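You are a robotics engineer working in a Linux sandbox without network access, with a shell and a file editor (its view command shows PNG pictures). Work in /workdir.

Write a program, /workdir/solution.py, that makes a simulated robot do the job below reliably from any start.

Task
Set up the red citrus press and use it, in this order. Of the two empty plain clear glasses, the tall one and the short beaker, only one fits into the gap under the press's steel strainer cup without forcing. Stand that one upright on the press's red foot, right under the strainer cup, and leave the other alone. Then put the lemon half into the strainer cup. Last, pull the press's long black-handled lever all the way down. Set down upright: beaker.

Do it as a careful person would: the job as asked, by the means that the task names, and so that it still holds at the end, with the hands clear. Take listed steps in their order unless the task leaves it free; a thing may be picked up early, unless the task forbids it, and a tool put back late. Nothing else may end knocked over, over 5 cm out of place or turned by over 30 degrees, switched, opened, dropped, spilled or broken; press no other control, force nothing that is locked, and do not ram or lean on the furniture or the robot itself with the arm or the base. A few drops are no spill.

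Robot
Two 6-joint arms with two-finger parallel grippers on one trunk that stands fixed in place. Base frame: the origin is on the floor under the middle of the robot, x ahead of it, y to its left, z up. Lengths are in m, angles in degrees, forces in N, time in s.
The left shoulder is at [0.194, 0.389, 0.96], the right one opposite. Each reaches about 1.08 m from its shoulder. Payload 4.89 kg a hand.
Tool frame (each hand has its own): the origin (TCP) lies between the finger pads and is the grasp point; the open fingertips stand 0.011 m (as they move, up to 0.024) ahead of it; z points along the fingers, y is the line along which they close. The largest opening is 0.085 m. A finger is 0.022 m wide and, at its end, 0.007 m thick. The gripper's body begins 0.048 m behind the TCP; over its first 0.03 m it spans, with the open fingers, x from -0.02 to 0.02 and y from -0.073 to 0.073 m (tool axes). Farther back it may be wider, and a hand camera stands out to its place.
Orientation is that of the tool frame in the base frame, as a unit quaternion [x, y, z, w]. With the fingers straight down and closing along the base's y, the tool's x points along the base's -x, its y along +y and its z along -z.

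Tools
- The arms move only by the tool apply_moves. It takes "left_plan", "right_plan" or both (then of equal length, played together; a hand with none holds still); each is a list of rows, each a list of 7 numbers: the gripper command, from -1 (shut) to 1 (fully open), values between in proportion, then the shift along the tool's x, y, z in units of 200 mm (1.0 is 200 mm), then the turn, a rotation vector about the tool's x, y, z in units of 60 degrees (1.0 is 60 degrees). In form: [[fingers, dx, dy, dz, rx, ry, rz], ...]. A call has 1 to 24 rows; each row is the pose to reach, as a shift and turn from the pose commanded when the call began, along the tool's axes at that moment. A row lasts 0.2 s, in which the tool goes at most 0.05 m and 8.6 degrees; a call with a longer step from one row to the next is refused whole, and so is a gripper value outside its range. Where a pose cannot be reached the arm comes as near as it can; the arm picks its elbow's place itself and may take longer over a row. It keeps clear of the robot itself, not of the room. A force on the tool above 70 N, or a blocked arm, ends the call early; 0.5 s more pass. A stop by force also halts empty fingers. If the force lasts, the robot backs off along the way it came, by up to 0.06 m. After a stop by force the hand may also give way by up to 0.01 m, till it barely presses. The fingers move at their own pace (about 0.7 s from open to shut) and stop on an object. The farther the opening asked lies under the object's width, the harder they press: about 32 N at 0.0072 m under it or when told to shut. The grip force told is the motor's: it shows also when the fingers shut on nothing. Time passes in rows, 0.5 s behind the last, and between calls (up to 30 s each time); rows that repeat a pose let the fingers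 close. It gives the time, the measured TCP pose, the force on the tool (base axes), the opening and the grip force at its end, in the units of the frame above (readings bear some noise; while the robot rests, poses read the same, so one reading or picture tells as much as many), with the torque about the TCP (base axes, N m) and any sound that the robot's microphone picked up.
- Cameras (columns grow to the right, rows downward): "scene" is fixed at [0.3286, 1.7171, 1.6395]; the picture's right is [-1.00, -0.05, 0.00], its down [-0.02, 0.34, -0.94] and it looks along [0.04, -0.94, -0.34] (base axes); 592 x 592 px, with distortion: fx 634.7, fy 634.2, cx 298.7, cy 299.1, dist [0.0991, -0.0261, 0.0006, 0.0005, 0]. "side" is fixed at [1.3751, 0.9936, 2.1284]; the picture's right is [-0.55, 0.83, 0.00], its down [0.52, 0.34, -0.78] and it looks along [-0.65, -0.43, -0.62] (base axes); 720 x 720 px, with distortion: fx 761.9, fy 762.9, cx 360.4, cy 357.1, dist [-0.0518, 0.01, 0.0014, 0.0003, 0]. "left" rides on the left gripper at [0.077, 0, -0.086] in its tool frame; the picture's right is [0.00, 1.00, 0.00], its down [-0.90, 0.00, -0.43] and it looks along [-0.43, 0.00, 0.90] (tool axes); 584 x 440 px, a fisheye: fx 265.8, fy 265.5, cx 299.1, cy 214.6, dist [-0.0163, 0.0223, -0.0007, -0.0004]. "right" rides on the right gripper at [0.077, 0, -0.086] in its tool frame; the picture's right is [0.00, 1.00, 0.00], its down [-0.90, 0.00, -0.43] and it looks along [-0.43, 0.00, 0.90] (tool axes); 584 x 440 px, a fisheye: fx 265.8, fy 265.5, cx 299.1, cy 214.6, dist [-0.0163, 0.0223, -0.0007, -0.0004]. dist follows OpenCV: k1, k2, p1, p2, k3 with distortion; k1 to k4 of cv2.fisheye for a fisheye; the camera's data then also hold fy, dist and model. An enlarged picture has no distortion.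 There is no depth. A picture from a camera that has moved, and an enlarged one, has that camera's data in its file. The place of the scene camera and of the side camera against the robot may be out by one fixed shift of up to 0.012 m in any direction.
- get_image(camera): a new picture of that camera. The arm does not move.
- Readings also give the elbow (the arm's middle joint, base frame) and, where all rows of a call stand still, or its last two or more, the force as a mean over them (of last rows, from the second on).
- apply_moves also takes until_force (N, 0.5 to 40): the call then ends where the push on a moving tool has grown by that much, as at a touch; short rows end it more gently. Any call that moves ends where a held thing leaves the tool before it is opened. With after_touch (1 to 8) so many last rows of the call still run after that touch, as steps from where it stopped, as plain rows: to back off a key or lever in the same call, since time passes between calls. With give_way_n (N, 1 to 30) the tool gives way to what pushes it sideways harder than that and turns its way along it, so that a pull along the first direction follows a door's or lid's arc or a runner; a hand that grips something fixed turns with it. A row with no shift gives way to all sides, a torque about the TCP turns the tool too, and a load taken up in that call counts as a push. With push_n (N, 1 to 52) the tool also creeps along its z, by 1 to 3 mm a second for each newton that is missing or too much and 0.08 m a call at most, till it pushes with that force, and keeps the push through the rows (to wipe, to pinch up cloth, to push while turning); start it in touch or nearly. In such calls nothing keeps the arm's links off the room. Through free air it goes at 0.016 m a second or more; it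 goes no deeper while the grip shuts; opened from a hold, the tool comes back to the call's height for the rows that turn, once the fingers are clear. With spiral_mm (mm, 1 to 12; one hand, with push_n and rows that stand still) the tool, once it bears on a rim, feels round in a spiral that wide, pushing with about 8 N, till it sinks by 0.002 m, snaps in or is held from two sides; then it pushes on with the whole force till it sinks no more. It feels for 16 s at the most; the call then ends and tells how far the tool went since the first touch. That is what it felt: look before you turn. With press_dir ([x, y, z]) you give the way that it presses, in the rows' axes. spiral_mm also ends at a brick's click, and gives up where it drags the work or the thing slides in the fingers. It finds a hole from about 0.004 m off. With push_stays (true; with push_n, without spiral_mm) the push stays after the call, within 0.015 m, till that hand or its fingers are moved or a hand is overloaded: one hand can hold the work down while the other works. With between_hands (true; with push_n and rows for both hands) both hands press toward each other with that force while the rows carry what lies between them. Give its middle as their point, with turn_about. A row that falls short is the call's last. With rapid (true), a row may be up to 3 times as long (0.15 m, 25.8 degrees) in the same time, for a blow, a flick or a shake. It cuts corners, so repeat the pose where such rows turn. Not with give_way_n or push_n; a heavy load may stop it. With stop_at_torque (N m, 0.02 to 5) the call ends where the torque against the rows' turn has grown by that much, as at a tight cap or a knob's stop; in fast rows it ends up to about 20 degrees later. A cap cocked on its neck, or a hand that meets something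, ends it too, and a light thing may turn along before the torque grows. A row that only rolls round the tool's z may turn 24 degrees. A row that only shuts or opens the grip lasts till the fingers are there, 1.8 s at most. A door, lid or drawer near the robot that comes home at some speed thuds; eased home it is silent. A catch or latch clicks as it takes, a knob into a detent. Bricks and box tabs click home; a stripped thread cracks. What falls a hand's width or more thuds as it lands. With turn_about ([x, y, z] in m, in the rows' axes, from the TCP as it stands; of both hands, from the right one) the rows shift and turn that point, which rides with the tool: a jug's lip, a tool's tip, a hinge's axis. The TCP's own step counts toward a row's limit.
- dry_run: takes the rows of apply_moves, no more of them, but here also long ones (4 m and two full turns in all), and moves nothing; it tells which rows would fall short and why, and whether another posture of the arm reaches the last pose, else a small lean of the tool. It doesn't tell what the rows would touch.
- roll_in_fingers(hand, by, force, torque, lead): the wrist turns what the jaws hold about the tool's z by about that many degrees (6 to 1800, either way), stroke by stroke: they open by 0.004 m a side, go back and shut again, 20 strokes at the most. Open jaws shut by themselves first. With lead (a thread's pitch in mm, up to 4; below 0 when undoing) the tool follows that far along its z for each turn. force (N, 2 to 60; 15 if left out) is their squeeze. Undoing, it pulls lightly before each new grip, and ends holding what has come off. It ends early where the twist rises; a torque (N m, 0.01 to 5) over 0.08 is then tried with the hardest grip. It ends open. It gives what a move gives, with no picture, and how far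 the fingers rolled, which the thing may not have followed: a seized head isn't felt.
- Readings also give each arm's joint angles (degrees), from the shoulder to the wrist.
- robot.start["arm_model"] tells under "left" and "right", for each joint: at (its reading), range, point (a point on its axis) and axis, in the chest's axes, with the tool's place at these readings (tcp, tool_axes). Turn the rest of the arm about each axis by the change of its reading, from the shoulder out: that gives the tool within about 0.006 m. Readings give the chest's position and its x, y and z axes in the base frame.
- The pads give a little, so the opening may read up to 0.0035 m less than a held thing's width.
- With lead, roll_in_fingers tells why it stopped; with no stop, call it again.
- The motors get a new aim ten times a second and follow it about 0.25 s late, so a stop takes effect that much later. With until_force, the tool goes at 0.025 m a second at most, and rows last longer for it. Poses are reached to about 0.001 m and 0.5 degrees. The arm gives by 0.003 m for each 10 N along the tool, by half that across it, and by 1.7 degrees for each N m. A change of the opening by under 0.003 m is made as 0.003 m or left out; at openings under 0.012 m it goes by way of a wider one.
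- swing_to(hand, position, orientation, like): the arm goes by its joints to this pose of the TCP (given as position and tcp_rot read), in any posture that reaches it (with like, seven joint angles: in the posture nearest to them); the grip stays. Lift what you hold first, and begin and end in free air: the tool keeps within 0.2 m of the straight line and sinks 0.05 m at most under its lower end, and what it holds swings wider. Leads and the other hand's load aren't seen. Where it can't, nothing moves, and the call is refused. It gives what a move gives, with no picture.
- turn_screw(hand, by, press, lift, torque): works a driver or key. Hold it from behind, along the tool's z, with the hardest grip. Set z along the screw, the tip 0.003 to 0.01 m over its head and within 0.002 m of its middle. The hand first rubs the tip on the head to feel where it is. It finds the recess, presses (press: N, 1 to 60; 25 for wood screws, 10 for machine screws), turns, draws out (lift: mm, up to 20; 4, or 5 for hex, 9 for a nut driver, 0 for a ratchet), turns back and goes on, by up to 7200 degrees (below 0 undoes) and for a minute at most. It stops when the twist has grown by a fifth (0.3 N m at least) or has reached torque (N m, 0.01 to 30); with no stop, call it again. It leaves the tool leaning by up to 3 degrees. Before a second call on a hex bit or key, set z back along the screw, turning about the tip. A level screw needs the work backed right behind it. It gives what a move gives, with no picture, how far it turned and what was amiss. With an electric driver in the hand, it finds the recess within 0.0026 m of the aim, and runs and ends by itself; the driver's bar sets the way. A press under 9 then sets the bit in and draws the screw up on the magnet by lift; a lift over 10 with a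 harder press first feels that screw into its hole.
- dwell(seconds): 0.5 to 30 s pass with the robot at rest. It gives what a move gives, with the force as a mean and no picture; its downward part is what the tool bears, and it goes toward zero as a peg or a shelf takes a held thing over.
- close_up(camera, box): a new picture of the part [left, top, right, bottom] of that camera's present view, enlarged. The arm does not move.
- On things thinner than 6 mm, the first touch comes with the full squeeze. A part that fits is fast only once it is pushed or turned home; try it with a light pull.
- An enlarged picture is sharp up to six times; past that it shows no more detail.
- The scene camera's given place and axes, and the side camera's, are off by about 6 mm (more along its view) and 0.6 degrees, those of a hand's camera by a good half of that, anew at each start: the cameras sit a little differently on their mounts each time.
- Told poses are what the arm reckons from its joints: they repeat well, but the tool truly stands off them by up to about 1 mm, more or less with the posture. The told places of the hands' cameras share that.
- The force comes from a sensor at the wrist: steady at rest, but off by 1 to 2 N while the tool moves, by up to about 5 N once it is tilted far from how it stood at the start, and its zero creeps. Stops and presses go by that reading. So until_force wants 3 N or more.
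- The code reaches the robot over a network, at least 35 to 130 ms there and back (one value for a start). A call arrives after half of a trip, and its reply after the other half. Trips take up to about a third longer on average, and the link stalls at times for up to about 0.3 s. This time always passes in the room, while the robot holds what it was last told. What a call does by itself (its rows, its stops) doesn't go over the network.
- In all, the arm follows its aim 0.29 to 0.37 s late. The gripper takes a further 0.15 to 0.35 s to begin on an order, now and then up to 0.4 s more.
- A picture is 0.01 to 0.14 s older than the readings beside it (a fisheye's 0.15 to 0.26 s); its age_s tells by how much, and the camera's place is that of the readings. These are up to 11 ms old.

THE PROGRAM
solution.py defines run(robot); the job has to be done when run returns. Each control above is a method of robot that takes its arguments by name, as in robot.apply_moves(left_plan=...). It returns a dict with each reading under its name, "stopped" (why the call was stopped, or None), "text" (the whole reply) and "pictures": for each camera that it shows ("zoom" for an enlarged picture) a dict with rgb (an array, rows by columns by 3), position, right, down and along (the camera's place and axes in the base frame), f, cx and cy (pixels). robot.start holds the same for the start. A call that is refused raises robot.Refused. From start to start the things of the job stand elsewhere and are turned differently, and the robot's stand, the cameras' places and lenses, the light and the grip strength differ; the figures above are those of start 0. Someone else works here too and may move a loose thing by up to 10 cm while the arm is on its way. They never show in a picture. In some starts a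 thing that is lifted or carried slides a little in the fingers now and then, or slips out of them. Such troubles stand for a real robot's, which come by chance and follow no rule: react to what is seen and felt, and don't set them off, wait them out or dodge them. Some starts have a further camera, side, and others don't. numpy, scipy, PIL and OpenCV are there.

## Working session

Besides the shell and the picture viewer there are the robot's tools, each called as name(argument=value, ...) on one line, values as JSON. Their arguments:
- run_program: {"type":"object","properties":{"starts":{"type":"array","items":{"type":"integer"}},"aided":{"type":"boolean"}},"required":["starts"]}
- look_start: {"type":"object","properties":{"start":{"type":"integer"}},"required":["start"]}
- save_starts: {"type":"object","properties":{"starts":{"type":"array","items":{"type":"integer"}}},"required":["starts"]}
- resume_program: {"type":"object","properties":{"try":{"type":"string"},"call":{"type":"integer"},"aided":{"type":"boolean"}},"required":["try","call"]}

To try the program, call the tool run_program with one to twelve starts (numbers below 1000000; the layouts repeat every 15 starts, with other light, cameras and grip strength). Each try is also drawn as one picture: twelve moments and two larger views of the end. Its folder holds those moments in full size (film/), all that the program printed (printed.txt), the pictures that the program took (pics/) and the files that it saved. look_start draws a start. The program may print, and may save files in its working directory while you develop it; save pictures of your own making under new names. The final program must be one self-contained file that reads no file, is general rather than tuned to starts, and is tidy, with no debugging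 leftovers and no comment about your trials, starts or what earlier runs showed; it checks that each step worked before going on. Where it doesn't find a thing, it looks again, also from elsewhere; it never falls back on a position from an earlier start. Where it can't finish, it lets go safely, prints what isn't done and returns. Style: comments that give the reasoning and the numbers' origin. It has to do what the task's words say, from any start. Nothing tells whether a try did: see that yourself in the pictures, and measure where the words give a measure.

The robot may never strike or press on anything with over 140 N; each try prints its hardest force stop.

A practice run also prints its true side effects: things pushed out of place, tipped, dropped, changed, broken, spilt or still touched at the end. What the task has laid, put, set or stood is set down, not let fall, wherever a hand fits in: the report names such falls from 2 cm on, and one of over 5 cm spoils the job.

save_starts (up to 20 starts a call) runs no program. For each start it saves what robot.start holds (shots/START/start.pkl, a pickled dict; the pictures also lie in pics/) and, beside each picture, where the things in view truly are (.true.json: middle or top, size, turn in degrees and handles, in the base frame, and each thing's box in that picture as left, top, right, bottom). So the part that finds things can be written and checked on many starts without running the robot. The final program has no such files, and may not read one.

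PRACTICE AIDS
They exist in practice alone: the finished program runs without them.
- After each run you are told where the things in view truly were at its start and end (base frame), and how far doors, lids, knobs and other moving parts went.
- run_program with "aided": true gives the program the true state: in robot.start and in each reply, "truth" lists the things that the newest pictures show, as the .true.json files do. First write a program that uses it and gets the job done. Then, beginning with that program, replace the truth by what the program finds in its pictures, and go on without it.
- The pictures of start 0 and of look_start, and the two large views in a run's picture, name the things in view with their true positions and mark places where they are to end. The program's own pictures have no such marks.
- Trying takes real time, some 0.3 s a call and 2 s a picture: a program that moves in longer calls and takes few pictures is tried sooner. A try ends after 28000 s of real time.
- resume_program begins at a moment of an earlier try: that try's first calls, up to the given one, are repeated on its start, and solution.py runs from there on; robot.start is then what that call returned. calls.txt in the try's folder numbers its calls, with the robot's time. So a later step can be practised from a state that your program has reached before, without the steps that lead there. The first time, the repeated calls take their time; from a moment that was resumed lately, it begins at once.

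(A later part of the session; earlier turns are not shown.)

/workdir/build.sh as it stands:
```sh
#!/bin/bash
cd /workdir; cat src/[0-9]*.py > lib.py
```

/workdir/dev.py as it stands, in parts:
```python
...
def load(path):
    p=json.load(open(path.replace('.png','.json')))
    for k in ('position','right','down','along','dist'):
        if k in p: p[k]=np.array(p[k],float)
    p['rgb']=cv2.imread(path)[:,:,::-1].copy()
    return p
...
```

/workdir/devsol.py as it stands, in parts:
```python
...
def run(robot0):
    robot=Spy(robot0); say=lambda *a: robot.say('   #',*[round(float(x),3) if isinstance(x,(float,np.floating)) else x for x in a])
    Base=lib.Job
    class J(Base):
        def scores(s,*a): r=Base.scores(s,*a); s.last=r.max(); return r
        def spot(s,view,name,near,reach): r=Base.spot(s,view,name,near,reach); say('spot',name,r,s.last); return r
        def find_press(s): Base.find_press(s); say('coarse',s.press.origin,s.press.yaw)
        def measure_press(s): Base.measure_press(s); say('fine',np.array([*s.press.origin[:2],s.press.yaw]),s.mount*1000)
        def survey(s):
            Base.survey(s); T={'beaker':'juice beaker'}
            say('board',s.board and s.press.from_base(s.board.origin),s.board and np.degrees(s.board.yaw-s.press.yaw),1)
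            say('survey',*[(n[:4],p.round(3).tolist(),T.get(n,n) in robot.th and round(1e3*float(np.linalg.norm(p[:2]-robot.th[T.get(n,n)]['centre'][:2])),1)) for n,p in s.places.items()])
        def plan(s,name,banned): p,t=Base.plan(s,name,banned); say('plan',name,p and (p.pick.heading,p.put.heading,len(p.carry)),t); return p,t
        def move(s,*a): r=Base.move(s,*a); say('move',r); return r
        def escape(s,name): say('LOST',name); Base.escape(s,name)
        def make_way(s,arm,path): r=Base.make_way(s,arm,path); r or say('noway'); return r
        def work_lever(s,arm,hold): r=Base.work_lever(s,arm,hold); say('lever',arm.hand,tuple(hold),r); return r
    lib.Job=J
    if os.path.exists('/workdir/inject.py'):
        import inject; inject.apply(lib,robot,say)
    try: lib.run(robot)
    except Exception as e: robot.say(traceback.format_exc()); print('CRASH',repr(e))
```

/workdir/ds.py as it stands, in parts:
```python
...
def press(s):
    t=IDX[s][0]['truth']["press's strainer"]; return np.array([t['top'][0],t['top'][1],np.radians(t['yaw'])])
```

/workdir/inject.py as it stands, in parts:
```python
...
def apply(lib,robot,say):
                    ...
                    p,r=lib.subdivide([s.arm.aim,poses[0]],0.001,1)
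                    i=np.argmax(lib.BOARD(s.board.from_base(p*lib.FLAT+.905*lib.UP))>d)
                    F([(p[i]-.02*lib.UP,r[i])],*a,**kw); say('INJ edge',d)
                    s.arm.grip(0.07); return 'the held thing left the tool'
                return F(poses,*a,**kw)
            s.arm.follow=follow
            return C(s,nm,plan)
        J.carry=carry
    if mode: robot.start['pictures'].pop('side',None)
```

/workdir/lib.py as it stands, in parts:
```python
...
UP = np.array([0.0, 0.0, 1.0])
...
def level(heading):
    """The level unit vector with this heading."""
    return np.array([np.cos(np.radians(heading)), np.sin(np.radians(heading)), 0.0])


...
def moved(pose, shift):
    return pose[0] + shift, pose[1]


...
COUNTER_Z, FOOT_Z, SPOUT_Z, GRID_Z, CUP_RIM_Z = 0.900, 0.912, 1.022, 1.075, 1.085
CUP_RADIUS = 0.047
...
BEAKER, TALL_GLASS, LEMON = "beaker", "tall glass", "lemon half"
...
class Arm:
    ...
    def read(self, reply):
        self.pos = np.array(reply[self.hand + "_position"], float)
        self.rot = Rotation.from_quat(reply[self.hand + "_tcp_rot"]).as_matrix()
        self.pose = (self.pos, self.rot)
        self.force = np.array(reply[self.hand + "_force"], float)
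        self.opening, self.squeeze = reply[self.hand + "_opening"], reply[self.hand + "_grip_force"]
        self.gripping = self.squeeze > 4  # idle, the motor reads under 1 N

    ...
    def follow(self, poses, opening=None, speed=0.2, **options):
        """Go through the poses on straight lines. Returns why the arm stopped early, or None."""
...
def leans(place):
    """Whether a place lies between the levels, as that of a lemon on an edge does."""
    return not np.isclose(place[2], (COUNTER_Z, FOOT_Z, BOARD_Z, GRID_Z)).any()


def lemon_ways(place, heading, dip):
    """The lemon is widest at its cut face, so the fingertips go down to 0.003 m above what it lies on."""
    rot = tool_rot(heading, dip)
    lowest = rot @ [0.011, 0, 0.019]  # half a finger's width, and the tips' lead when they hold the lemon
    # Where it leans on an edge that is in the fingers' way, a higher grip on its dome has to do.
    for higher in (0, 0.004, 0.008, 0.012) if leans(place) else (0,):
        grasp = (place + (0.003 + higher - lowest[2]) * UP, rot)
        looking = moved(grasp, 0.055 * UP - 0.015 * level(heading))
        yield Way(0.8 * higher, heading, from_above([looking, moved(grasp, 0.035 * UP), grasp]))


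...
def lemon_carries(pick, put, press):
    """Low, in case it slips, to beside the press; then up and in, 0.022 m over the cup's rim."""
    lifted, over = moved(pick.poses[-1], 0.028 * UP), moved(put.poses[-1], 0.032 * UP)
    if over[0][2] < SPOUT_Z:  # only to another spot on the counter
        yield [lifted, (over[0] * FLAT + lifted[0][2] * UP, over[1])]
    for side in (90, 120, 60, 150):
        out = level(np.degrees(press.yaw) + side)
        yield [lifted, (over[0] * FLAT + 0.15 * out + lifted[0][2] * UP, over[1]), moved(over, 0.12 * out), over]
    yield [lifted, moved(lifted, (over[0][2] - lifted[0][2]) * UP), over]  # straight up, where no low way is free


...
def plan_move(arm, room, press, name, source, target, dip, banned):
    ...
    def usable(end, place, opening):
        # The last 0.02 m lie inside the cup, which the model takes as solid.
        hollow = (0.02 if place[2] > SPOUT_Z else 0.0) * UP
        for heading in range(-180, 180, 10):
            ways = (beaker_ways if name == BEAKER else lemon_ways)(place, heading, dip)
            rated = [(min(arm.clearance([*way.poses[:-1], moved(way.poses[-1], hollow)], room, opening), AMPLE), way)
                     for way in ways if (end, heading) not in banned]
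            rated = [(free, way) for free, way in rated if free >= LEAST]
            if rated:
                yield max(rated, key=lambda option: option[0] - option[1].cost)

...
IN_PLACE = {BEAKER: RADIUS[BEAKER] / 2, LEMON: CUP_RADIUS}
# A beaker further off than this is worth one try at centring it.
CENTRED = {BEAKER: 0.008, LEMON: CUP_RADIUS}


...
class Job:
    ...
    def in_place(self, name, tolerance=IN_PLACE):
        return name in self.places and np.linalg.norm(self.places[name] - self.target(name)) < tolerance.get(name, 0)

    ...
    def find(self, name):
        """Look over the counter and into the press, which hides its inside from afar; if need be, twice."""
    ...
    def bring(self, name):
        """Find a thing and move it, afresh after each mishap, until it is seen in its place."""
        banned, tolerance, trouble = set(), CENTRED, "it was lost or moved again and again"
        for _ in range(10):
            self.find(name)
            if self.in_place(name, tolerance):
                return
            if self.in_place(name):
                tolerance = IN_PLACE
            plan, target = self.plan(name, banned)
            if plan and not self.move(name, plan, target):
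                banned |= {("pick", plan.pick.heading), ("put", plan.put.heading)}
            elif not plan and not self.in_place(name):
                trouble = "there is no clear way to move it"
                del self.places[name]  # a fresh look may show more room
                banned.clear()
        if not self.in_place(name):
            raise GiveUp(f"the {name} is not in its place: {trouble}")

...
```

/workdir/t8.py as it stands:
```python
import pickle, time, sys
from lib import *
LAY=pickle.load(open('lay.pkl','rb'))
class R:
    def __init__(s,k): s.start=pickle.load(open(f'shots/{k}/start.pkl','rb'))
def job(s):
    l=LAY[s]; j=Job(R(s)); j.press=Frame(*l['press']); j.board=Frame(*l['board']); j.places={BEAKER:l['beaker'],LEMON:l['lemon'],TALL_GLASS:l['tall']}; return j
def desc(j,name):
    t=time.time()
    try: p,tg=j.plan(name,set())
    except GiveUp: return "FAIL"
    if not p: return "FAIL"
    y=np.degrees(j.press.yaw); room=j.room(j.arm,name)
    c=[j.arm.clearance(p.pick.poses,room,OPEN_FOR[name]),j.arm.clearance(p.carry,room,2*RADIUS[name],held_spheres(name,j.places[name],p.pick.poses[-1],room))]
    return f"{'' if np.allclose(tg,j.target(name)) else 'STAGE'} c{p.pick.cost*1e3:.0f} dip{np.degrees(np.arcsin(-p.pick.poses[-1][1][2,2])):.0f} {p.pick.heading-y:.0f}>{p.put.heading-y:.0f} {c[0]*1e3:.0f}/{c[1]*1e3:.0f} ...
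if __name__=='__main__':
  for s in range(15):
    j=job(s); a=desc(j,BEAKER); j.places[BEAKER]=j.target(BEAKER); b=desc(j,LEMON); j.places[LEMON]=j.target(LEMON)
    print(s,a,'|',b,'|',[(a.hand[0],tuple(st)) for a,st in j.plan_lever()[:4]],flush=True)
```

View /workdir/v/edge.png

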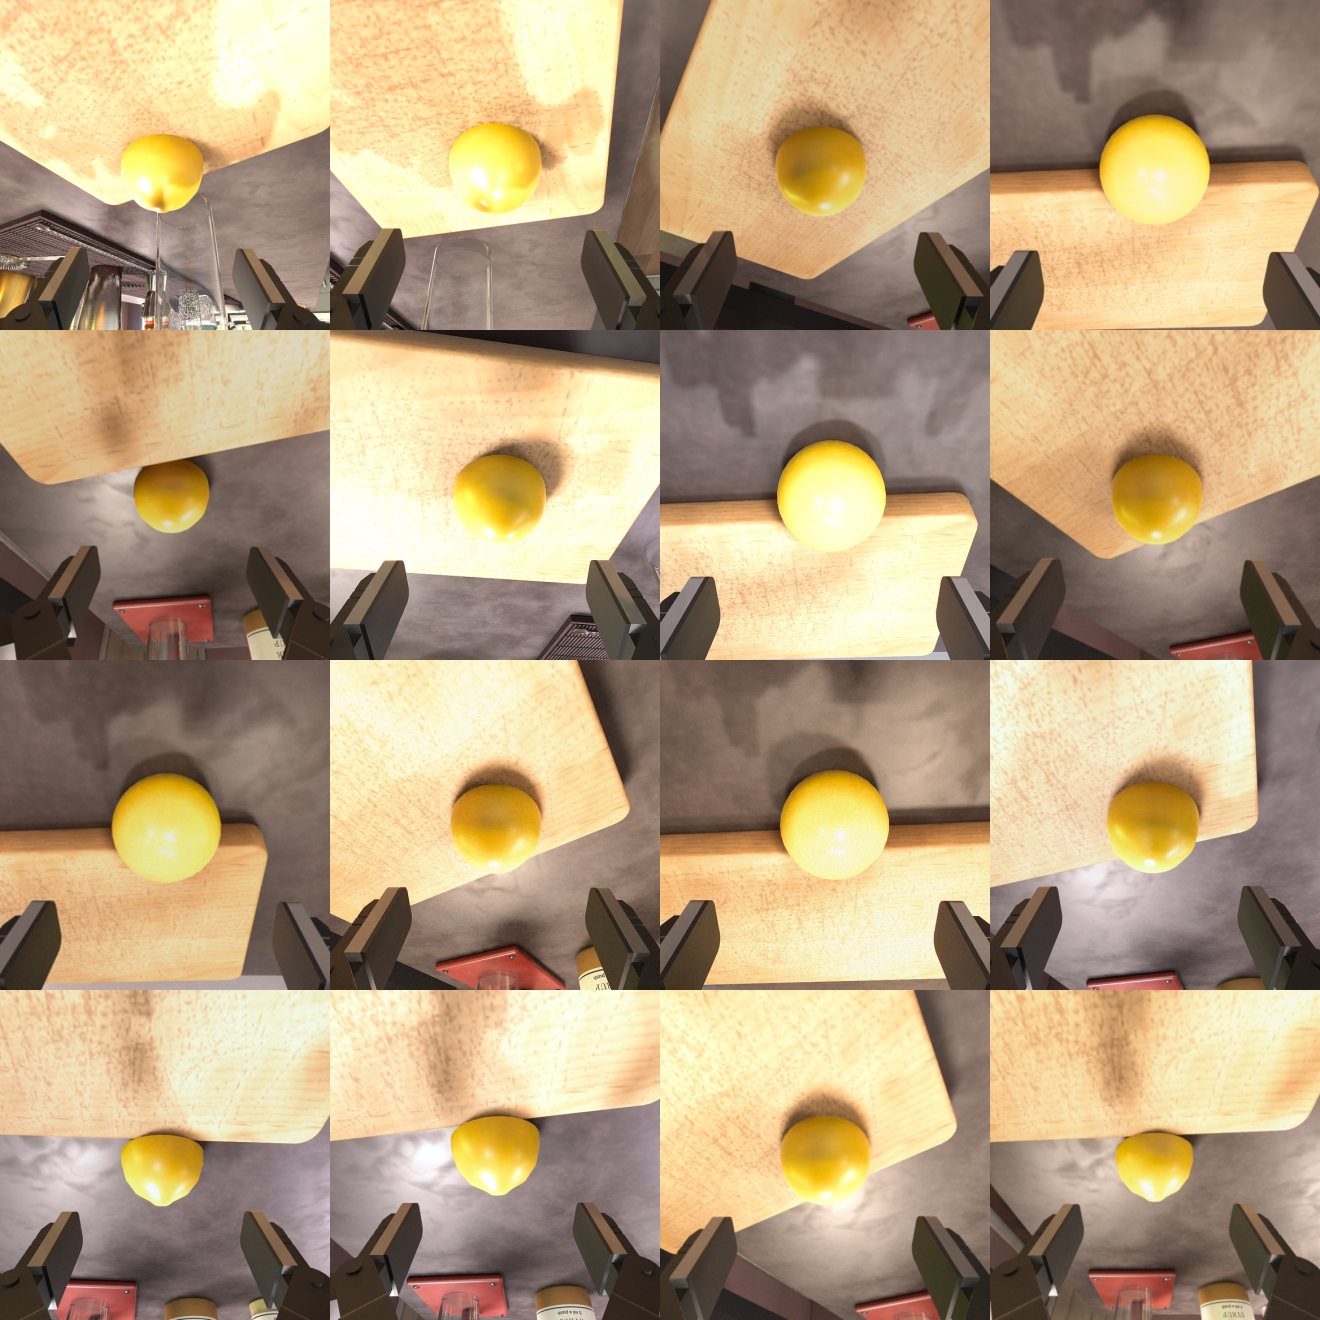

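```bash
cd /workdir && python3 - <<'E'
def sub(p,old,new):
    s=open(p).read(); assert s.count(old)==1,(p,old,s.count(old)); open(p,'w').write(s.replace(old,new))
J='src/60_job.py'; P='src/50_plan.py'
sub(P,'''    # Where it leans on an edge that is in the fingers' way, a higher grip on its dome has to do.
    for higher in (0, 0.004, 0.008, 0.012) if leans(place) else (0,):
        grasp = (place + (0.003 + higher - lowest[2]) * UP, rot)
''','''    # Open fingers don't fit into the cup, so there the way ends above the rim. Where the lemon leans on an
    # edge that is in the fingers' way, a higher grip on its dome has to do as well.
    base = place + (CUP_RIM_Z - GRID_Z if place[2] > SPOUT_Z else 0) * UP
    for higher in (0, 0.004, 0.008, 0.012) if leans(place) else (0,):
        grasp = (base + (0.003 + higher - lowest[2]) * UP, rot)
''')
sub(P,'moved(put.poses[-1], 0.032 * UP)','moved(put.poses[-1], 0.022 * UP)')
sub(P,"    if over[0][2] < SPOUT_Z:  # only to another spot on the counter\n","    if over[0][2] < lifted[0][2]:  # no need to climb\n")
sub(P,'''        # The last 0.02 m lie inside the cup, which the model takes as solid.
        hollow = (0.02 if place[2] > SPOUT_Z else 0.0) * UP
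''','''        # The model takes the cup as solid, so the last 0.01 m over it would only seem tight.
        hollow = (0.01 if place[2] > SPOUT_Z else 0.0) * UP
''')
sub(J,'''# A beaker further off than this is worth one try at centring it.
CENTRED = {BEAKER: 0.008, LEMON: CUP_RADIUS}
''','''# A thing further off than this is worth centring. The lemon would ride up the cup's wall and get caught
# under the edge of the dome.
CENTRED = {BEAKER: 0.008, LEMON: 0.007}
''')
sub(J,'''        banned, tolerance, trouble = set(), CENTRED, "it was lost or moved again and again"
        for _ in range(10):
            self.find(name)
            if self.in_place(name, tolerance):
                return
            if self.in_place(name):
                tolerance = IN_PLACE
''','''        banned, centrings, trouble = set(), 0, "it was lost or moved again and again"
        for _ in range(12):
            self.find(name)
            centrings += self.in_place(name)
            if self.in_place(name, CENTRED) or centrings > 3:
                return
''')
p='inject.py'; s=open(p).read()
s=s.replace("    if mode: robot.start","""    if mode in(28,29,30):   # lemon set down off centre in the cup
        d={28:.010,29:.015,30:.020}[mode]*lib.level(n*77%360); SD=J.set_down
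        def set_down(s,name,way):
            if name==lib.LEMON and st['on'] and s.arm.pos[2]>1.05:
                st['on']=False; say('INJ',round(1e3*np.linalg.norm(d)),round(n*77%360-np.degrees(s.press.yaw))%360); s.arm.follow([lib.moved(s.arm.aim,d)],speed=.05)
                way=way._replace(poses=[lib.moved(p,d) for p in way.poses])
            SD(s,name,way)
        J.set_down=set_down
    if mode: robot.start""")
open(p,'w').write(s)
E
./build.sh; awk 'length>120' lib.py; python3 t8.py | cut -c1-110
cat > t25.py <<'E'
"""In-cup estimate against truth, and the lemon's true offset before pressing."""
import glob,re,json,numpy as np
rows=[]
for d in sorted(glob.glob('runs/0[23]*_start*')):
    try: L=open(d+'/log.txt').read().split('\n'); J=json.load(open(d+'/log.json'))
    except Exception: continue
    if int(d[5:8])<24: continue
    last=None
    for l in L:
        m=re.search(r"\('lemon', ([-\d.]+), ([-\d.]+), ([-\d.]+), (\d+)\)",l)
        if m: last=np.array(m.groups(),float)
        if l.startswith('   # fine'): pr=np.array(re.findall(r'\[([^\]]*)\]',l)[0].split(),float)[:2]
        if l.startswith('   # spot lemon half [') and '1.075' in l:
            e=np.array(re.findall(r'\[([^\]]*)\]',l)[0].split(),float)[:2]; c=np.array(J[-1]['truth']["press's strainer"]['top'][:2])
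            rows.append((round(1e3*np.linalg.norm(e-pr),1),round(1e3*np.linalg.norm(last[:2]-c),1),int(last[3]),d[5:]))
rows.sort(); print(len(rows)); print([r[:2] for r in rows[:-14]]); print(rows[-14:])
E
python3 t25.py | sed 's/np.float64//g; s/[()]//g'
```

```text
0  c0 dip32 -85>-85 14/16 n2 1.5s |  c0 dip70 -125>-125 11/16 n4 0.3s | [('l', (-15, 60, 1)), ('l', (-30, 60, 
1  c0 dip32 -120>-120 11/9 n4 1.4s |  c0 dip70 -80>-80 11/22 n4 0.3s | [('r', (0, 0, 1)), ('r', (0, -20, 1)), 
2  c0 dip32 -90>-90 14/8 n4 1.3s |  c0 dip70 -130>-130 11/21 n4 0.3s | [('l', (-15, 0, 1)), ('r', (15, -20, 1)
3  c0 dip32 -130>-130 15/9 n4 1.4s |  c0 dip70 -80>-80 11/22 n4 0.3s | [('l', (-15, 0, 1)), ('r', (15, -20, 1)
4  c0 dip32 -40>-40 15/9 n4 1.3s |  c0 dip70 -110>-110 11/22 n4 0.3s | [('l', (0, -20, 1)), ('l', (-15, 0, 1))
5  c0 dip32 -80>-80 15/8 n4 1.4s |  c0 dip70 -110>-110 11/22 n4 0.3s | [('r', (0, -20, 1)), ('r', (15, -20, 1)
6  c0 dip32 -20>-20 15/10 n4 1.4s |  c0 dip70 -120>-120 11/20 n4 0.3s | [('r', (0, -20, 1)), ('r', (15, -20, 1
7 STAGE c0 dip55 -145>-145 24/12 n2 3.5s |  c0 dip70 -125>-125 11/15 n4 0.3s | [('r', (0, 0, 1)), ('r', (0, -2
8  c0 dip32 -110>-110 15/8 n4 1.2s |  c0 dip70 -110>-110 11/22 n4 0.3s | [('r', (0, -20, 1)), ('r', (15, -20, 
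9  c0 dip32 -60>-60 15/9 n4 1.3s |  c0 dip55 -30>-30 11/21 n4 0.5s | [('r', (0, 0, 1)), ('r', (0, -20, 1)), ('
10  c0 dip32 -30>-30 11/10 n4 1.3s |  c0 dip70 -110>-110 11/22 n4 0.3s | [('r', (0, -20, 1)), ('r', (15, -20, 
11  c0 dip32 -10>-10 10/11 n4 1.4s |  c0 dip70 -110>-110 11/22 n4 0.3s | [('r', (0, -20, 1)), ('r', (15, -20, 
12  c0 dip32 -20>-20 14/10 n4 1.3s |  c0 dip70 -110>-110 11/22 n4 0.3s | [('r', (0, -20, 1)), ('r', (15, -20, 
13  c0 dip32 -60>-60 15/9 n4 1.4s |  c0 dip70 -110>-110 11/22 n4 0.3s | [('r', (0, -20, 1)), ('r', (15, -20, 1
14 STAGE c0 dip55 -30>-30 16/12 n2 3.5s |  c0 dip70 -100>-100 11/22 n4 0.3s | [('r', (0, 0, 1)), ('r', (0, -20
62
[0.0, 0.0, 0.9, 0.0, 0.9, 1.0, 0.9, 2.0, 1.0, 0.0, 1.0, 1.0, 1.0, 1.4, 1.0, 1.4, 1.0, 2.2, 1.0, 3.2, 1.1, 1.0, 1.3, 1.4, 1.3, 2.2, 1.4, 0.0, 1.4, 1.0, 1.4, 1.0, 1.4, 1.0, 1.4, 1.0, 1.4, 1.0, 1.4, 1.4, 1.4, 2.0, 1.4, 2.0, 1.4, 2.2, 1.5, 2.0, 1.9, 3.2, 2.0, 1.0, 2.0, 1.0, 2.0, 1.4, 2.0, 2.2, 2.0, 2.2, 2.0, 3.0, 2.0, 3.0, 2.0, 3.0, 2.0, 3.2, 2.0, 3.2, 2.2, 0.0, 2.2, 1.0, 2.2, 1.0, 2.2, 1.4, 2.2, 2.2, 2.2, 2.2, 2.2, 2.2, 2.2, 2.2, 2.2, 2.8, 2.2, 3.0, 2.3, 1.0, 2.3, 2.0, 2.3, 2.0]
[2.3, 2.0, 0, '035_start27007', 2.8, 1.4, 0, '024_start21', 3.0, 1.4, 0, '031_start204', 3.1, 4.5, 0, '025_start24', 3.1, 5.1, 0, '036_start39013', 3.2, 2.2, 0, '031_start208', 3.2, 3.6, 0, '036_start31503', 3.6, 5.4, 0, '024_start24', 8.5, 10.2, 0, '026_start9006', 10.6, 11.4, 10, '036_start37512', 14.1, 212.4, 0, '024_start19', 14.8, 17.0, 12, '036_start36000', 17.2, 212.4, 0, '024_start19', 20.0, 212.4, 0, '024_start19']
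```

run_program(starts=[43500,43501,43502,43503,42004,45007,45011,36000], aided=true)

```text
start 43500: the program ran to its end; ended at 211 s after 147 calls; force stops 0; side effects: none; picture: runs/037_start43500/film.png
truly, at the start (base frame, m): juice beaker middle [0.513, 0.641, 0.943], turned 67.0 degrees; foot of the press top [0.488, 0.502, 0.912], turned 45.0 degrees; lemon half middle [0.305, 0.84, 0.94], turned 22.0 degrees; press's strainer top [0.488, 0.502, 1.075], turned 45.0 degrees; press lever middle [0.566, 0.424, 1.298], turned to 100.0 degrees (shut 100.0, open 0.0)
truly, at the end (base frame, m): juice beaker middle [0.488, 0.501, 0.955], turned 66.0 degrees; foot of the press top [0.488, 0.502, 0.912], turned 45.0 degrees; lemon half middle [0.487, 0.505, 1.092], turned 23.0 degrees; press's strainer top [0.488, 0.502, 1.075], turned 45.0 degrees; press lever middle [0.566, 0.424, 1.298], turned to 100.0 degrees (shut 100.0, open 0.0)
truly, parts that move: press lever turns from 100 (shut) to 0 (open) degrees: 100 at the start, 0 to 100 on the way, 100 at the end; syrup pump slides from 0 (shut) to 13 (open) mm: -0 at the start, -0 to -0 on the way, -0 at the end
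The lemon half is not where it was seen.
Done: the beaker and the lemon half are in place, and the lever went all the way down.

start 43501: the program ran to its end; ended at 213 s after 153 calls; force stops 0; side effects: none; picture: runs/037_start43501/film.png
truly, at the start (base frame, m): juice beaker middle [0.662, 0.078, 0.943], turned 159.0 degrees; foot of the press top [0.7, -0.09, 0.912], turned 0.0 degrees; lemon half middle [0.893, 0.403, 0.94], turned 91.0 degrees; press's strainer top [0.7, -0.09, 1.075], turned 0.0 degrees; press lever middle [0.7, -0.201, 1.298], turned to 100.0 degrees (shut 100.0, open 0.0); syrup pump middle [0.865, -0.101, 1.094], slid to -0.0 (shut 0.0, open 0.013)
truly, at the end (base frame, m): juice beaker middle [0.699, -0.091, 0.955], turned 163.0 degrees; foot of the press top [0.7, -0.09, 0.912], turned 0.0 degrees; lemon half middle [0.702, -0.084, 1.093], turned 91.0 degrees; press's strainer top [0.7, -0.09, 1.075], turned 0.0 degrees; press lever middle [0.7, -0.201, 1.298], turned to 100.0 degrees (shut 100.0, open 0.0); syrup pump middle [0.865, -0.101, 1.094], slid to -0.0 (shut 0.0, open 0.013)
truly, parts that move: press lever turns from 100 (shut) to 0 (open) degrees: 100 at the start, -0 to 100 on the way, 100 at the end; syrup pump slides from 0 (shut) to 13 (open) mm: -0 at the start, -0 to -0 on the way, -0 at the end; top bar drawer unit drawer slides from 0 (shut) to 475 (open) mm: 0 at the start, 0 to 0 on the way, 0 at the end; second bar drawer unit drawer slides from 0 (shut) to 475 (open) mm: 0 at the start, 0 to 0 on the way, 0 at the end
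The lemon half is not where it was seen.
Done: the beaker and the lemon half are in place, and the lever went all the way down.

start 43502: the program ran to its end; ended at 211 s after 152 calls; force stops 0; side effects: none; picture: runs/037_start43502/film.png
truly, at the start (base frame, m): juice beaker middle [0.829, 0.139, 0.943], turned 98.0 degrees; foot of the press top [0.65, 0.01, 0.912], turned 0.0 degrees; lemon half middle [0.75, 0.398, 0.94], turned -31.0 degrees; press's strainer top [0.65, 0.01, 1.075], turned 0.0 degrees; press lever middle [0.65, -0.101, 1.298], turned to 100.0 degrees (shut 100.0, open 0.0); wooden board middle [0.75, 0.398, 0.911], turned 3.0 degrees; syrup pump middle [0.815, -0.001, 1.094], slid to -0.0 (shut 0.0, open 0.013)
truly, at the end (base frame, m): juice beaker middle [0.65, 0.009, 0.955], turned 98.0 degrees; foot of the press top [0.65, 0.01, 0.912], turned 0.0 degrees; lemon half middle [0.654, 0.017, 1.092], turned -32.0 degrees; press's strainer top [0.65, 0.01, 1.075], turned 0.0 degrees; press lever middle [0.65, -0.101, 1.298], turned to 100.0 degrees (shut 100.0, open 0.0); syrup pump middle [0.815, -0.001, 1.094], slid to -0.0 (shut 0.0, open 0.013)
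truly, parts that move: press lever turns from 100 (shut) to 0 (open) degrees: 100 at the start, -0 to 100 on the way, 100 at the end; syrup pump slides from 0 (shut) to 13 (open) mm: -0 at the start, -0 to -0 on the way, -0 at the end
The lemon half is not where it was seen.
Done: the beaker and the lemon half are in place, and the lever went all the way down.

start 43503: the program ran to its end; ended at 264 s after 197 calls; force stops 0; side effects: none; picture: runs/037_start43503/film.png
truly, at the start (base frame, m): juice beaker middle [0.748, 0.181, 0.943], turned -13.0 degrees; foot of the press top [0.65, 0.01, 0.912], turned 0.0 degrees; lemon half middle [0.88, 0.448, 0.94], turned 108.0 degrees; press's strainer top [0.65, 0.01, 1.075], turned 0.0 degrees; press lever middle [0.65, -0.101, 1.298], turned to 100.0 degrees (shut 100.0, open 0.0); syrup pump middle [0.815, -0.001, 1.094], slid to -0.0 (shut 0.0, open 0.013)
truly, at the end (base frame, m): juice beaker middle [0.651, 0.009, 0.955], turned -8.0 degrees; foot of the press top [0.65, 0.01, 0.912], turned 0.0 degrees; lemon half middle [0.65, 0.009, 1.093], turned 108.0 degrees; press's strainer top [0.65, 0.01, 1.075], turned 0.0 degrees; press lever middle [0.65, -0.101, 1.298], turned to 100.0 degrees (shut 100.0, open 0.0); syrup pump middle [0.815, -0.001, 1.094], slid to -0.0 (shut 0.0, open 0.013)
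truly, parts that move: press lever turns from 100 (shut) to 0 (open) degrees: 100 at the start, -0 to 100 on the way, 100 at the end; syrup pump slides from 0 (shut) to 13 (open) mm: -0 at the start, -0 to -0 on the way, -0 at the end; top bar drawer unit drawer slides from 0 (shut) to 475 (open) mm: 0 at the start, 0 to 0 on the way, 0 at the end; second bar drawer unit drawer slides from 0 (shut) to 475 (open) mm: 0 at the start, 0 to 0 on the way, 0 at the end
The beaker is not where it was seen.
The lemon half is not where it was seen.
Done: the beaker and the lemon half are in place, and the lever went all the way down.

start 42004: the program ran to its end; ended at 206 s after 146 calls; force stops 0; side effects: none; picture: runs/037_start42004/film.png
truly, at the start (base frame, m): juice beaker middle [0.853, 0.213, 0.943], turned -144.0 degrees; foot of the press top [0.7, 0.01, 0.912], turned 0.0 degrees; lemon half middle [0.821, 0.374, 0.94], turned 14.0 degrees; press's strainer top [0.7, 0.01, 1.075], turned 0.0 degrees; press lever middle [0.7, -0.101, 1.298], turned to 100.0 degrees (shut 100.0, open 0.0)
truly, at the end (base frame, m): juice beaker middle [0.7, 0.009, 0.955], turned -145.0 degrees; foot of the press top [0.7, 0.01, 0.912], turned 0.0 degrees; lemon half middle [0.702, 0.013, 1.093], turned 14.0 degrees; press's strainer top [0.7, 0.01, 1.075], turned 0.0 degrees; press lever middle [0.7, -0.101, 1.298], turned to 100.0 degrees (shut 100.0, open 0.0); syrup pump middle [0.865, -0.001, 1.094], slid to -0.0 (shut 0.0, open 0.013)
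truly, parts that move: press lever turns from 100 (shut) to 0 (open) degrees: 100 at the start, -0 to 100 on the way, 100 at the end; syrup pump slides from 0 (shut) to 13 (open) mm: -0 at the start, -0 to -0 on the way, -0 at the end
Done: the beaker and the lemon half are in place, and the lever went all the way down.

start 45007: the program ran to its end; ended at 260 s after 183 calls; force stops 0; side effects: none; picture: runs/037_start45007/film.png
truly, at the start (base frame, m): juice beaker middle [0.363, 0.561, 0.943], turned 179.0 degrees; foot of the press top [0.523, 0.396, 0.912], turned 45.0 degrees; lemon half middle [0.286, 0.803, 0.94], turned 57.0 degrees; press's strainer top [0.523, 0.396, 1.075], turned 45.0 degrees; press lever middle [0.601, 0.318, 1.298], turned to 100.0 degrees (shut 100.0, open 0.0)
truly, at the end (base frame, m): juice beaker middle [0.522, 0.396, 0.955], turned 176.0 degrees; foot of the press top [0.523, 0.396, 0.912], turned 45.0 degrees; lemon half middle [0.524, 0.402, 1.093], turned 57.0 degrees; press's strainer top [0.523, 0.396, 1.075], turned 45.0 degrees; press lever middle [0.601, 0.318, 1.298], turned to 100.0 degrees (shut 100.0, open 0.0); syrup pump middle [0.648, 0.505, 1.094], slid to -0.0 (shut 0.0, open 0.013)
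truly, parts that move: press lever turns from 100 (shut) to 0 (open) degrees: 100 at the start, -0 to 100 on the way, 100 at the end; syrup pump slides from 0 (shut) to 13 (open) mm: -0 at the start, -0 to -0 on the way, -0 at the end; second bar drawer unit drawer slides from 0 (shut) to 475 (open) mm: 0 at the start, 0 to 0 on the way, 0 at the end
The beaker is not where it was seen.
The lemon half is not where it was seen.
Done: the beaker and the lemon half are in place, and the lever went all the way down.

start 45011: the program ran to its end; ended at 368 s after 351 calls; force stops 0; side effects: none; picture: runs/037_start45011/film.png
truly, at the start (base frame, m): juice beaker middle [0.866, 0.16, 0.943], turned -160.0 degrees; foot of the press top [0.65, -0.04, 0.912], turned 0.0 degrees; lemon half middle [0.835, 0.367, 0.94], turned 166.0 degrees; press's strainer top [0.65, -0.04, 1.075], turned 0.0 degrees; press lever middle [0.65, -0.151, 1.298], turned to 100.0 degrees (shut 100.0, open 0.0); wooden board middle [0.75, 0.343, 0.911], turned 3.0 degrees; syrup pump middle [0.815, -0.051, 1.094], slid to -0.0 (shut 0.0, open 0.013)
truly, at the end (base frame, m): juice beaker middle [0.652, -0.04, 0.955], turned -169.0 degrees; foot of the press top [0.65, -0.04, 0.912], turned 0.0 degrees; lemon half middle [0.644, -0.031, 1.093], turned 168.0 degrees; press's strainer top [0.65, -0.04, 1.075], turned 0.0 degrees; press lever middle [0.65, -0.151, 1.298], turned to 100.0 degrees (shut 100.0, open 0.0); syrup pump middle [0.815, -0.051, 1.094], slid to -0.0 (shut 0.0, open 0.013)
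truly, parts that move: press lever turns from 100 (shut) to 0 (open) degrees: 100 at the start, -0 to 100 on the way, 100 at the end; syrup pump slides from 0 (shut) to 13 (open) mm: -0 at the start, -0 to -0 on the way, -0 at the end; top bar drawer unit drawer slides from 0 (shut) to 475 (open) mm: 0 at the start, 0 to 0 on the way, 0 at the end; second bar drawer unit drawer slides from 0 (shut) to 475 (open) mm: 0 at the start, 0 to 0 on the way, 0 at the end
The lemon half is not where it was seen.
The lemon half is not where it was seen.
The lemon half is not where it was seen.
Done: the beaker and the lemon half are in place, and the lever went all the way down.

start 36000: the program ran to its end; ended at 308 s after 240 calls; force stops 0; side effects: none; picture: runs/037_start36000/film.png
truly, at the start (base frame, m): juice beaker middle [0.513, 0.641, 0.943], turned 67.0 degrees; foot of the press top [0.488, 0.502, 0.912], turned 45.0 degrees; lemon half middle [0.305, 0.84, 0.94], turned 22.0 degrees; press's strainer top [0.488, 0.502, 1.075], turned 45.0 degrees; press lever middle [0.566, 0.424, 1.298], turned to 100.0 degrees (shut 100.0, open 0.0)
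truly, at the end (base frame, m): juice beaker middle [0.488, 0.501, 0.955], turned 66.0 degrees; foot of the press top [0.488, 0.502, 0.912], turned 45.0 degrees; lemon half middle [0.488, 0.504, 1.093], turned 40.0 degrees; press's strainer top [0.488, 0.502, 1.075], turned 45.0 degrees; press lever middle [0.566, 0.424, 1.298], turned to 100.0 degrees (shut 100.0, open 0.0)
truly, parts that move: press lever turns from 100 (shut) to 0 (open) degrees: 100 at the start, -0 to 100 on the way, 100 at the end; syrup pump slides from 0 (shut) to 13 (open) mm: -0 at the start, -0 to -0 on the way, -0 at the end
The beaker is not where it was seen.
The lemon half slipped out of the fingers.
The lemon half is not where it was seen.
Done: the beaker and the lemon half are in place, and the lever went all the way down.
```

```bash
cd /workdir && python3 rep.py 037 && for s in 43500 43501 43502 43503 42004 45007 45011; do echo "== $s $(grep -h fine runs/037_start$s/log.txt | cut -c10-36)"; awk '/INJ/{f=1} f' runs/037_start$s/log.txt | grep -v "look/travel\|work_lever\|board\|pull_lever\|# move\|spot beaker\|# survey\|# lever" | grep "#\|grip" | sed -e 's/bring.move.move.//' -e "s/('juice'[^)]*)//" -e 's/stopped in row.*line//' -e 's/carry.carry.set_down.//' -e 's/lemon half //' | cut -c1-130 | head -24; done
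```

```text
36000(0) l.99 S[l2.3,b0.7,t1.5] b?.19 | l.98 S[l3.1,b0.9,t3.0] b.67 b.53 | l.99 S[b1.0,l2.8,t3.0] l.97 INJ EDGE 0.018 LOST LEMON HALF l?.28 l?.30 l?.35 | l.00 S[b1.0,l0.2,t3.0] l.97 | l.96 | l.00 S[b1.0,l2.9,t3.0] l.94 l.88 | b.60 left(-15,60,1)True off 1/2 S39 F48 min-0.0
42004(4) l.99 S[l1.6,b2.2,tFalse] b.67 b.67 | l.99 S[b2.5,l2.2,t3.1] l.98 INJ 10 68 l.95 | l.63 l.89 | b.66 left(0,-20,1)True off 1/4 S42 F38 min-0.0
43500(0) l.97 S[l2.1,b2.8,t1.8] b.64 b.61 | l.97 S[b1.4,l2.8,t1.8] l.98 INJ 15 15 l.95 | l.58 | l.57 l.88 | b.65 left(-15,60,1)True off 1/3 S25 F47 min0.0
43501(1) l.99 S[l2.3,b0.7,tFalse] b.56 b.63 | l.99 S[b1.8,l0.8,t2.6] l.98 INJ 15 137 l.99 | l.75 | l.79 l.99 | b.62 right(0,0,1)True off 1/6 S42 F38 min-0.0
43502(2) l.98 S[l2.4,b1.9,tFalse] b.64 b.51 | l.97 S[b0.7,l2.7,t2.9] l.94 INJ 15 214 l.91 | l.75 | l.79 l.89 | b.56 left(-15,0,1)True off 1/8 S31 F44 min-0.0
43503(3) l.97 S[l1.9,b1.0,tFalse] b?.16 | l.98 S[l1.8,b1.2,t2.6] b.61 b.56 | l.98 S[b1.0,l1.9,t2.6] l.93 INJ 15 291 l.80 | l.70 | l.71 l.97 | l.77 l.94 | b.57 left(-15,0,1)True off 1/1 S35 F42 min-0.0
45007(7) l.96 S[l3.0,b1.0,t3.6] b?.14 | l.97 S[l2.0,b0.8,t3.6] b.65 b.59 | l.96 S[b1.7,l3.1,t3.6] l.93 INJ 20 134 l.89 | l.75 | l.72 l.81 | b.63 right(0,0,1)True off 1/6 S31 F34 min-0.0
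45011(11) l.96 S[l0.8,b0.2,t2.0] b.68 b.55 | l.94 S[b0.5,l0.4,t2.0] l.90 INJ 20 127 l.92 | l?.83 | l?.39 l?.37 l?.30 l?.34 l?.31 l?.32 l?.41 l?.37 l?.39 l?.44 l?.32 l?.38 l?.42 l?.34 l?.53 l?.41 S[b0.5,t2.0] l.79 l?.83 | l?.39 l?.41 l?.36 l?.30 l?.37 l?.30 l?.34 l?.38 l?.40 l?.44 l?.30 l?.30 l?.45 l?.40 l?.39 l?.53 S[b0.5,t2.0] l.92 l?.83 | l?.37 l?.36 l?.30 l?.30 l?.33 l?.31 l?.35 l?.36 l?.38 l?.37 l?.37 l?.39 l?.45 l?.42 l?.35 l?.54 S[b0.5,t2.0] l.92 b.53 right(0,-20,1)True off 2/11 S40 F43 min-0.0
== 43500  [0.4868 0.5017 0.7824] [ 1
   # INJ 15 15
92 115.5 carry/set_down/set_down/grip/follow l [0.4947, 0.5153, 1.1095] F [0.6, 0.2, 1.1] o 0.0624 0.1    ('lemon', 0.493, 0.514, 
   # spot [0.4984 0.5151 1.075 ] 0.949
   # plan (-90, -90, 2) [0.4868 0.5017 1.075 ]
   # spot [0.4935 0.513  1.075 ] 0.584
   # plan (-90, -90, 2) [0.4868 0.5017 1.075 ]
   # spot [0.4935 0.513  1.075 ] 0.569
113 138.7 take/grip/follow l [0.4929, 0.5127, 1.11] F [0.7, 0.5, 1.3] o 0.0507 24.2    ('lemon', 0.493, 0.514, 1.098, 11) 100.0
117 145.9 carry/set_down/set_down/grip/follow l [0.4868, 0.501, 1.1097] F [0.6, -0.3, 1.1] o 0.0621 0.0    ('lemon', 0.487, 0.505,
   # spot [0.4876 0.5036 1.075 ] 0.881
== 43501  [ 0.6998 -0.0894 -0.0025] 
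   # INJ 15 137
94 115.1 carry/set_down/set_down/grip/follow l [0.6887, -0.0804, 1.1125] F [0.7, 0.3, 0.3] o 0.0624 0.0    ('lemon', 0.691, -0.08,
   # spot [ 0.6921 -0.0826  1.075 ] 0.995
   # plan (-100, -100, 2) [ 0.6998 -0.0894  1.075 ]
   # spot [ 0.6884 -0.086   1.075 ] 0.754
   # plan (-100, -100, 2) [ 0.6998 -0.0894  1.075 ]
   # spot [ 0.6886 -0.085   1.075 ] 0.79
115 135.2 take/grip/follow l [0.6887, -0.0848, 1.1098] F [0.5, 0.2, 0.1] o 0.0507 25.2    ('lemon', 0.692, -0.08, 1.098, 11) 100.0
119 142.5 carry/set_down/set_down/grip/follow l [0.7003, -0.0895, 1.1098] F [0.8, -0.1, -0.2] o 0.0621 0.0    ('lemon', 0.702, -0.
   # spot [ 0.7035 -0.085   1.075 ] 0.99
== 43502  [0.65   0.0093 0.0018] [3.
   # INJ 15 214
95 115.4 carry/set_down/set_down/grip/follow l [0.6375, 0.0003, 1.111] F [-0.3, -0.6, 0.3] o 0.0627 0.1    ('lemon', 0.64, 0.002, 
   # spot [ 0.6393 -0.0052  1.075 ] 0.91
   # plan (-120, -120, 2) [0.65   0.0093 1.075 ]
   # spot [ 0.6325 -0.0071  1.075 ] 0.746
   # plan (-110, -110, 2) [0.65   0.0093 1.075 ]
   # spot [ 0.6347 -0.0068  1.075 ] 0.794
116 137.4 take/grip/follow l [0.6347, -0.0062, 1.1099] F [0.2, -0.6, -0.3] o 0.0512 29.4    ('lemon', 0.64, 0.002, 1.098, 11) 100.
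120 144.8 carry/set_down/set_down/grip/follow l [0.6501, 0.0094, 1.1094] F [0.6, -0.6, -0.2] o 0.062 0.0    ('lemon', 0.654, 0.017
   # spot [0.6549 0.0133 1.075 ] 0.889
== 43503  [0.6506 0.01   0.0005] [-1
   # INJ 15 291
122 144.2 carry/set_down/set_down/grip/follow l [0.656, -0.0039, 1.1029] F [-1.4, -0.5, 0.9] o 0.0624 0.0    ('lemon', 0.655, -0.0
   # spot [ 0.6575 -0.0034  1.075 ] 0.802
   # plan (-130, -130, 2) [0.6506 0.01   1.075 ]
   # spot [ 0.6527 -0.0059  1.075 ] 0.704
   # plan (-130, -130, 2) [0.6506 0.01   1.075 ]
   # spot [ 0.6521 -0.0067  1.075 ] 0.713
143 165.7 take/grip/follow l [0.6516, -0.0067, 1.1101] F [0.0, -0.1, 2.3] o 0.0475 32.5    ('lemon', 0.656, -0.002, 1.093, 0) 100.
147 173.6 carry/set_down/set_down/grip/follow l [0.6505, 0.0094, 1.1134] F [-0.2, -0.3, 0.0] o 0.0621 0.1    ('lemon', 0.655, 0.01
   # spot [0.6568 0.0133 1.075 ] 0.973
   # plan (-130, -130, 2) [0.6506 0.01   1.075 ]
   # spot [0.656  0.0154 1.075 ] 0.768
161 190.9 take/grip/follow l [0.6553, 0.0155, 1.1105] F [0.2, -0.2, 2.7] o 0.0473 33.5    ('lemon', 0.655, 0.015, 1.093, 0) 100.0
165 198.2 carry/set_down/set_down/grip/follow l [0.6504, 0.0102, 1.1104] F [0.4, 0.1, 0.2] o 0.0621 0.0    ('lemon', 0.65, 0.009, 
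   # spot [0.6509 0.0091 1.075 ] 0.944
== 42004  [0.6996 0.0115 6.2861] [ 1
   # INJ 10 68
94 113.8 carry/set_down/set_down/grip/follow l [0.7037, 0.0217, 1.107] F [-0.2, 0.2, 0.4] o 0.0624 0.1    ('lemon', 0.704, 0.02, 1
   # spot [0.7064 0.0193 1.075 ] 0.954
   # plan (-120, -120, 2) [0.6996 0.0115 1.075 ]
   # spot [0.7033 0.0199 1.075 ] 0.63
108 129.7 take/grip/follow l [0.7033, 0.0197, 1.1106] F [0.0, -0.4, 2.3] o 0.0504 15.4    ('lemon', 0.704, 0.02, 1.097, 9) 100.0
112 137.1 carry/set_down/set_down/grip/follow l [0.7, 0.0114, 1.1072] F [0.1, 0.0, 0.0] o 0.062 0.1    ('lemon', 0.702, 0.013, 1.0
   # spot [0.7021 0.0135 1.075 ] 0.889
== 45007  [0.5221 0.3971 0.7924] [ 0
   # INJ 20 134
123 154.4 carry/set_down/set_down/grip/follow l [0.5027, 0.3981, 1.1092] F [-0.3, 0.1, 0.0] o 0.0619 0.0    ('lemon', 0.507, 0.398
   # spot [0.5091 0.3975 1.075 ] 0.894
   # plan (-90, -90, 2) [0.5221 0.3971 1.075 ]
   # spot [0.5031 0.3935 1.075 ] 0.751
   # plan (-90, -90, 2) [0.5221 0.3971 1.075 ]
   # spot [0.5031 0.3935 1.075 ] 0.725
144 177.4 take/grip/follow l [0.5031, 0.3938, 1.11] F [0.1, 0.1, 0.3] o 0.0517 30.4    ('lemon', 0.507, 0.398, 1.099, 13) 100.0
148 184.8 carry/set_down/set_down/grip/follow l [0.5214, 0.3973, 1.1101] F [-0.4, 0.2, 0.6] o 0.0619 0.0    ('lemon', 0.524, 0.402
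   # spot [0.5233 0.4021 1.075 ] 0.815
== 45011  [ 0.6501 -0.0402  6.2833] 
   # INJ 20 127
103 132.0 carry/set_down/set_down/grip/follow l [0.6372, -0.0246, 1.1156] F [0.0, -0.5, 0.3] o 0.0621 0.1    ('lemon', 0.64, -0.02
   # spot [ 0.6391 -0.0303  1.075 ] 0.915
   # plan (-130, -130, 2) [ 0.6501 -0.0402  1.075 ]
   # spot None 0.826
   # spot None 0.391
   # spot None 0.367
   # spot None 0.301
   # spot None 0.34
   # spot None 0.309
   # spot None 0.316
   # spot None 0.414
   # spot None 0.37
   # spot None 0.387
   # spot None 0.443
   # spot None 0.32
   # spot None 0.381
   # spot None 0.425
   # spot None 0.336
   # spot None 0.532
   # spot None 0.412
   # spot [ 0.6401 -0.03    1.075 ] 0.787
   # plan (-130, -130, 2) [ 0.6501 -0.0402  1.075 ]
   # spot None 0.835
```

```bash
cd /workdir && cat > t26.py <<'E'
"""Lemon spot scores by context, true and false."""
import glob,re,json,numpy as np,collections
S=collections.defaultdict(list)
for d in sorted(glob.glob('runs/0[23]*_start*')):
    try: L=open(d+'/log.txt').read().split('\n')
    except Exception: continue
    if int(d[5:8])<24: continue
    last=None; ctx=None
    for l in L:
        m=re.search(r"\('lemon', ([-\d.]+), ([-\d.]+), ([-\d.]+), (\d+)\)",l)
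        if m: last=np.array(m.groups(),float)
        if l[:1].isdigit(): ctx='check' if 'check' in l.split()[2] else 'survey' if 'survey' in l.split()[2] else 'close'
        if l.startswith('   # spot lemon half') and last is not None:
            sc=float(l.split()[-1]); got='None' not in l
            if ctx=='check': k=(ctx,'in cup' if last[2]>1.05 else 'empty',got)
            elif got:
                e=np.array(re.findall(r'\[([^\]]*)\]',l)[0].split(),float); k=(ctx,'true' if np.linalg.norm((e-last[:3])[:2])<.025 else 'false',got)
            else: k=(ctx,'cup' if last[2]>1.05 else 'counter',got)
            S[k].append((sc,d[5:]))
for k,v in sorted(S.items()):
    v.sort(); print(k,len(v),v[:3],'...',v[-3:])
E
python3 t26.py; grep -n "" runs/037_start45011/log.txt | grep -B2 "None 0.53" | cut -c1-150 | head
```

```text
('check', 'empty', False) 51 [(0.237, '036_start33005'), (0.241, '032_start13505'), (0.247, '036_start37512')] ... [(0.382, '036_start39013'), (0.388, '032_start13508'), (0.395, '036_start33005')]
('check', 'empty', True) 3 [(0.279, '024_start19'), (0.298, '024_start19'), (0.353, '024_start19')] ... [(0.279, '024_start19'), (0.298, '024_start19'), (0.353, '024_start19')]
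('check', 'in cup', True) 77 [(0.553, '034_start22514'), (0.75, '034_start25507'), (0.757, '024_start25')] ... [(0.975, '032_start15012'), (0.99, '037_start43501'), (0.995, '037_start43501')]
('close', 'counter', False) 5 [(0.134, '026_start1507'), (0.161, '033_start19511'), (0.223, '031_start208')] ... [(0.223, '031_start208'), (0.338, '031_start210'), (0.341, '036_start27009')]
('close', 'cup', False) 3 [(0.826, '037_start45011'), (0.834, '037_start45011'), (0.835, '037_start45011')] ... [(0.826, '037_start45011'), (0.834, '037_start45011'), (0.835, '037_start45011')]
('close', 'true', True) 117 [(0.569, '037_start43500'), (0.582, '032_start13505'), (0.582, '032_start13505')] ... [(0.995, '032_start13508'), (0.996, '032_start15012'), (0.996, '036_start27009')]
('survey', 'counter', False) 4 [(0.317, '032_start13505'), (0.453, '032_start13505'), (0.461, '032_start13505')] ... [(0.453, '032_start13505'), (0.461, '032_start13505'), (0.52, '032_start13505')]
('survey', 'cup', False) 48 [(0.298, '037_start45011'), (0.301, '037_start45011'), (0.302, '037_start45011')] ... [(0.531, '037_start45011'), (0.532, '037_start45011'), (0.54, '037_start45011')]
('survey', 'true', True) 238 [(0.593, '032_start13505'), (0.607, '032_start13505'), (0.71, '031_start204')] ... [(0.998, '032_start15012'), (0.998, '036_start31503'), (0.998, '036_start39013')]
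77:   # spot lemon half None 0.425
78:   # spot lemon half None 0.336
79:   # spot lemon half None 0.532
--
108:   # spot lemon half None 0.398
109:   # spot lemon half None 0.386
110:   # spot lemon half None 0.531
```

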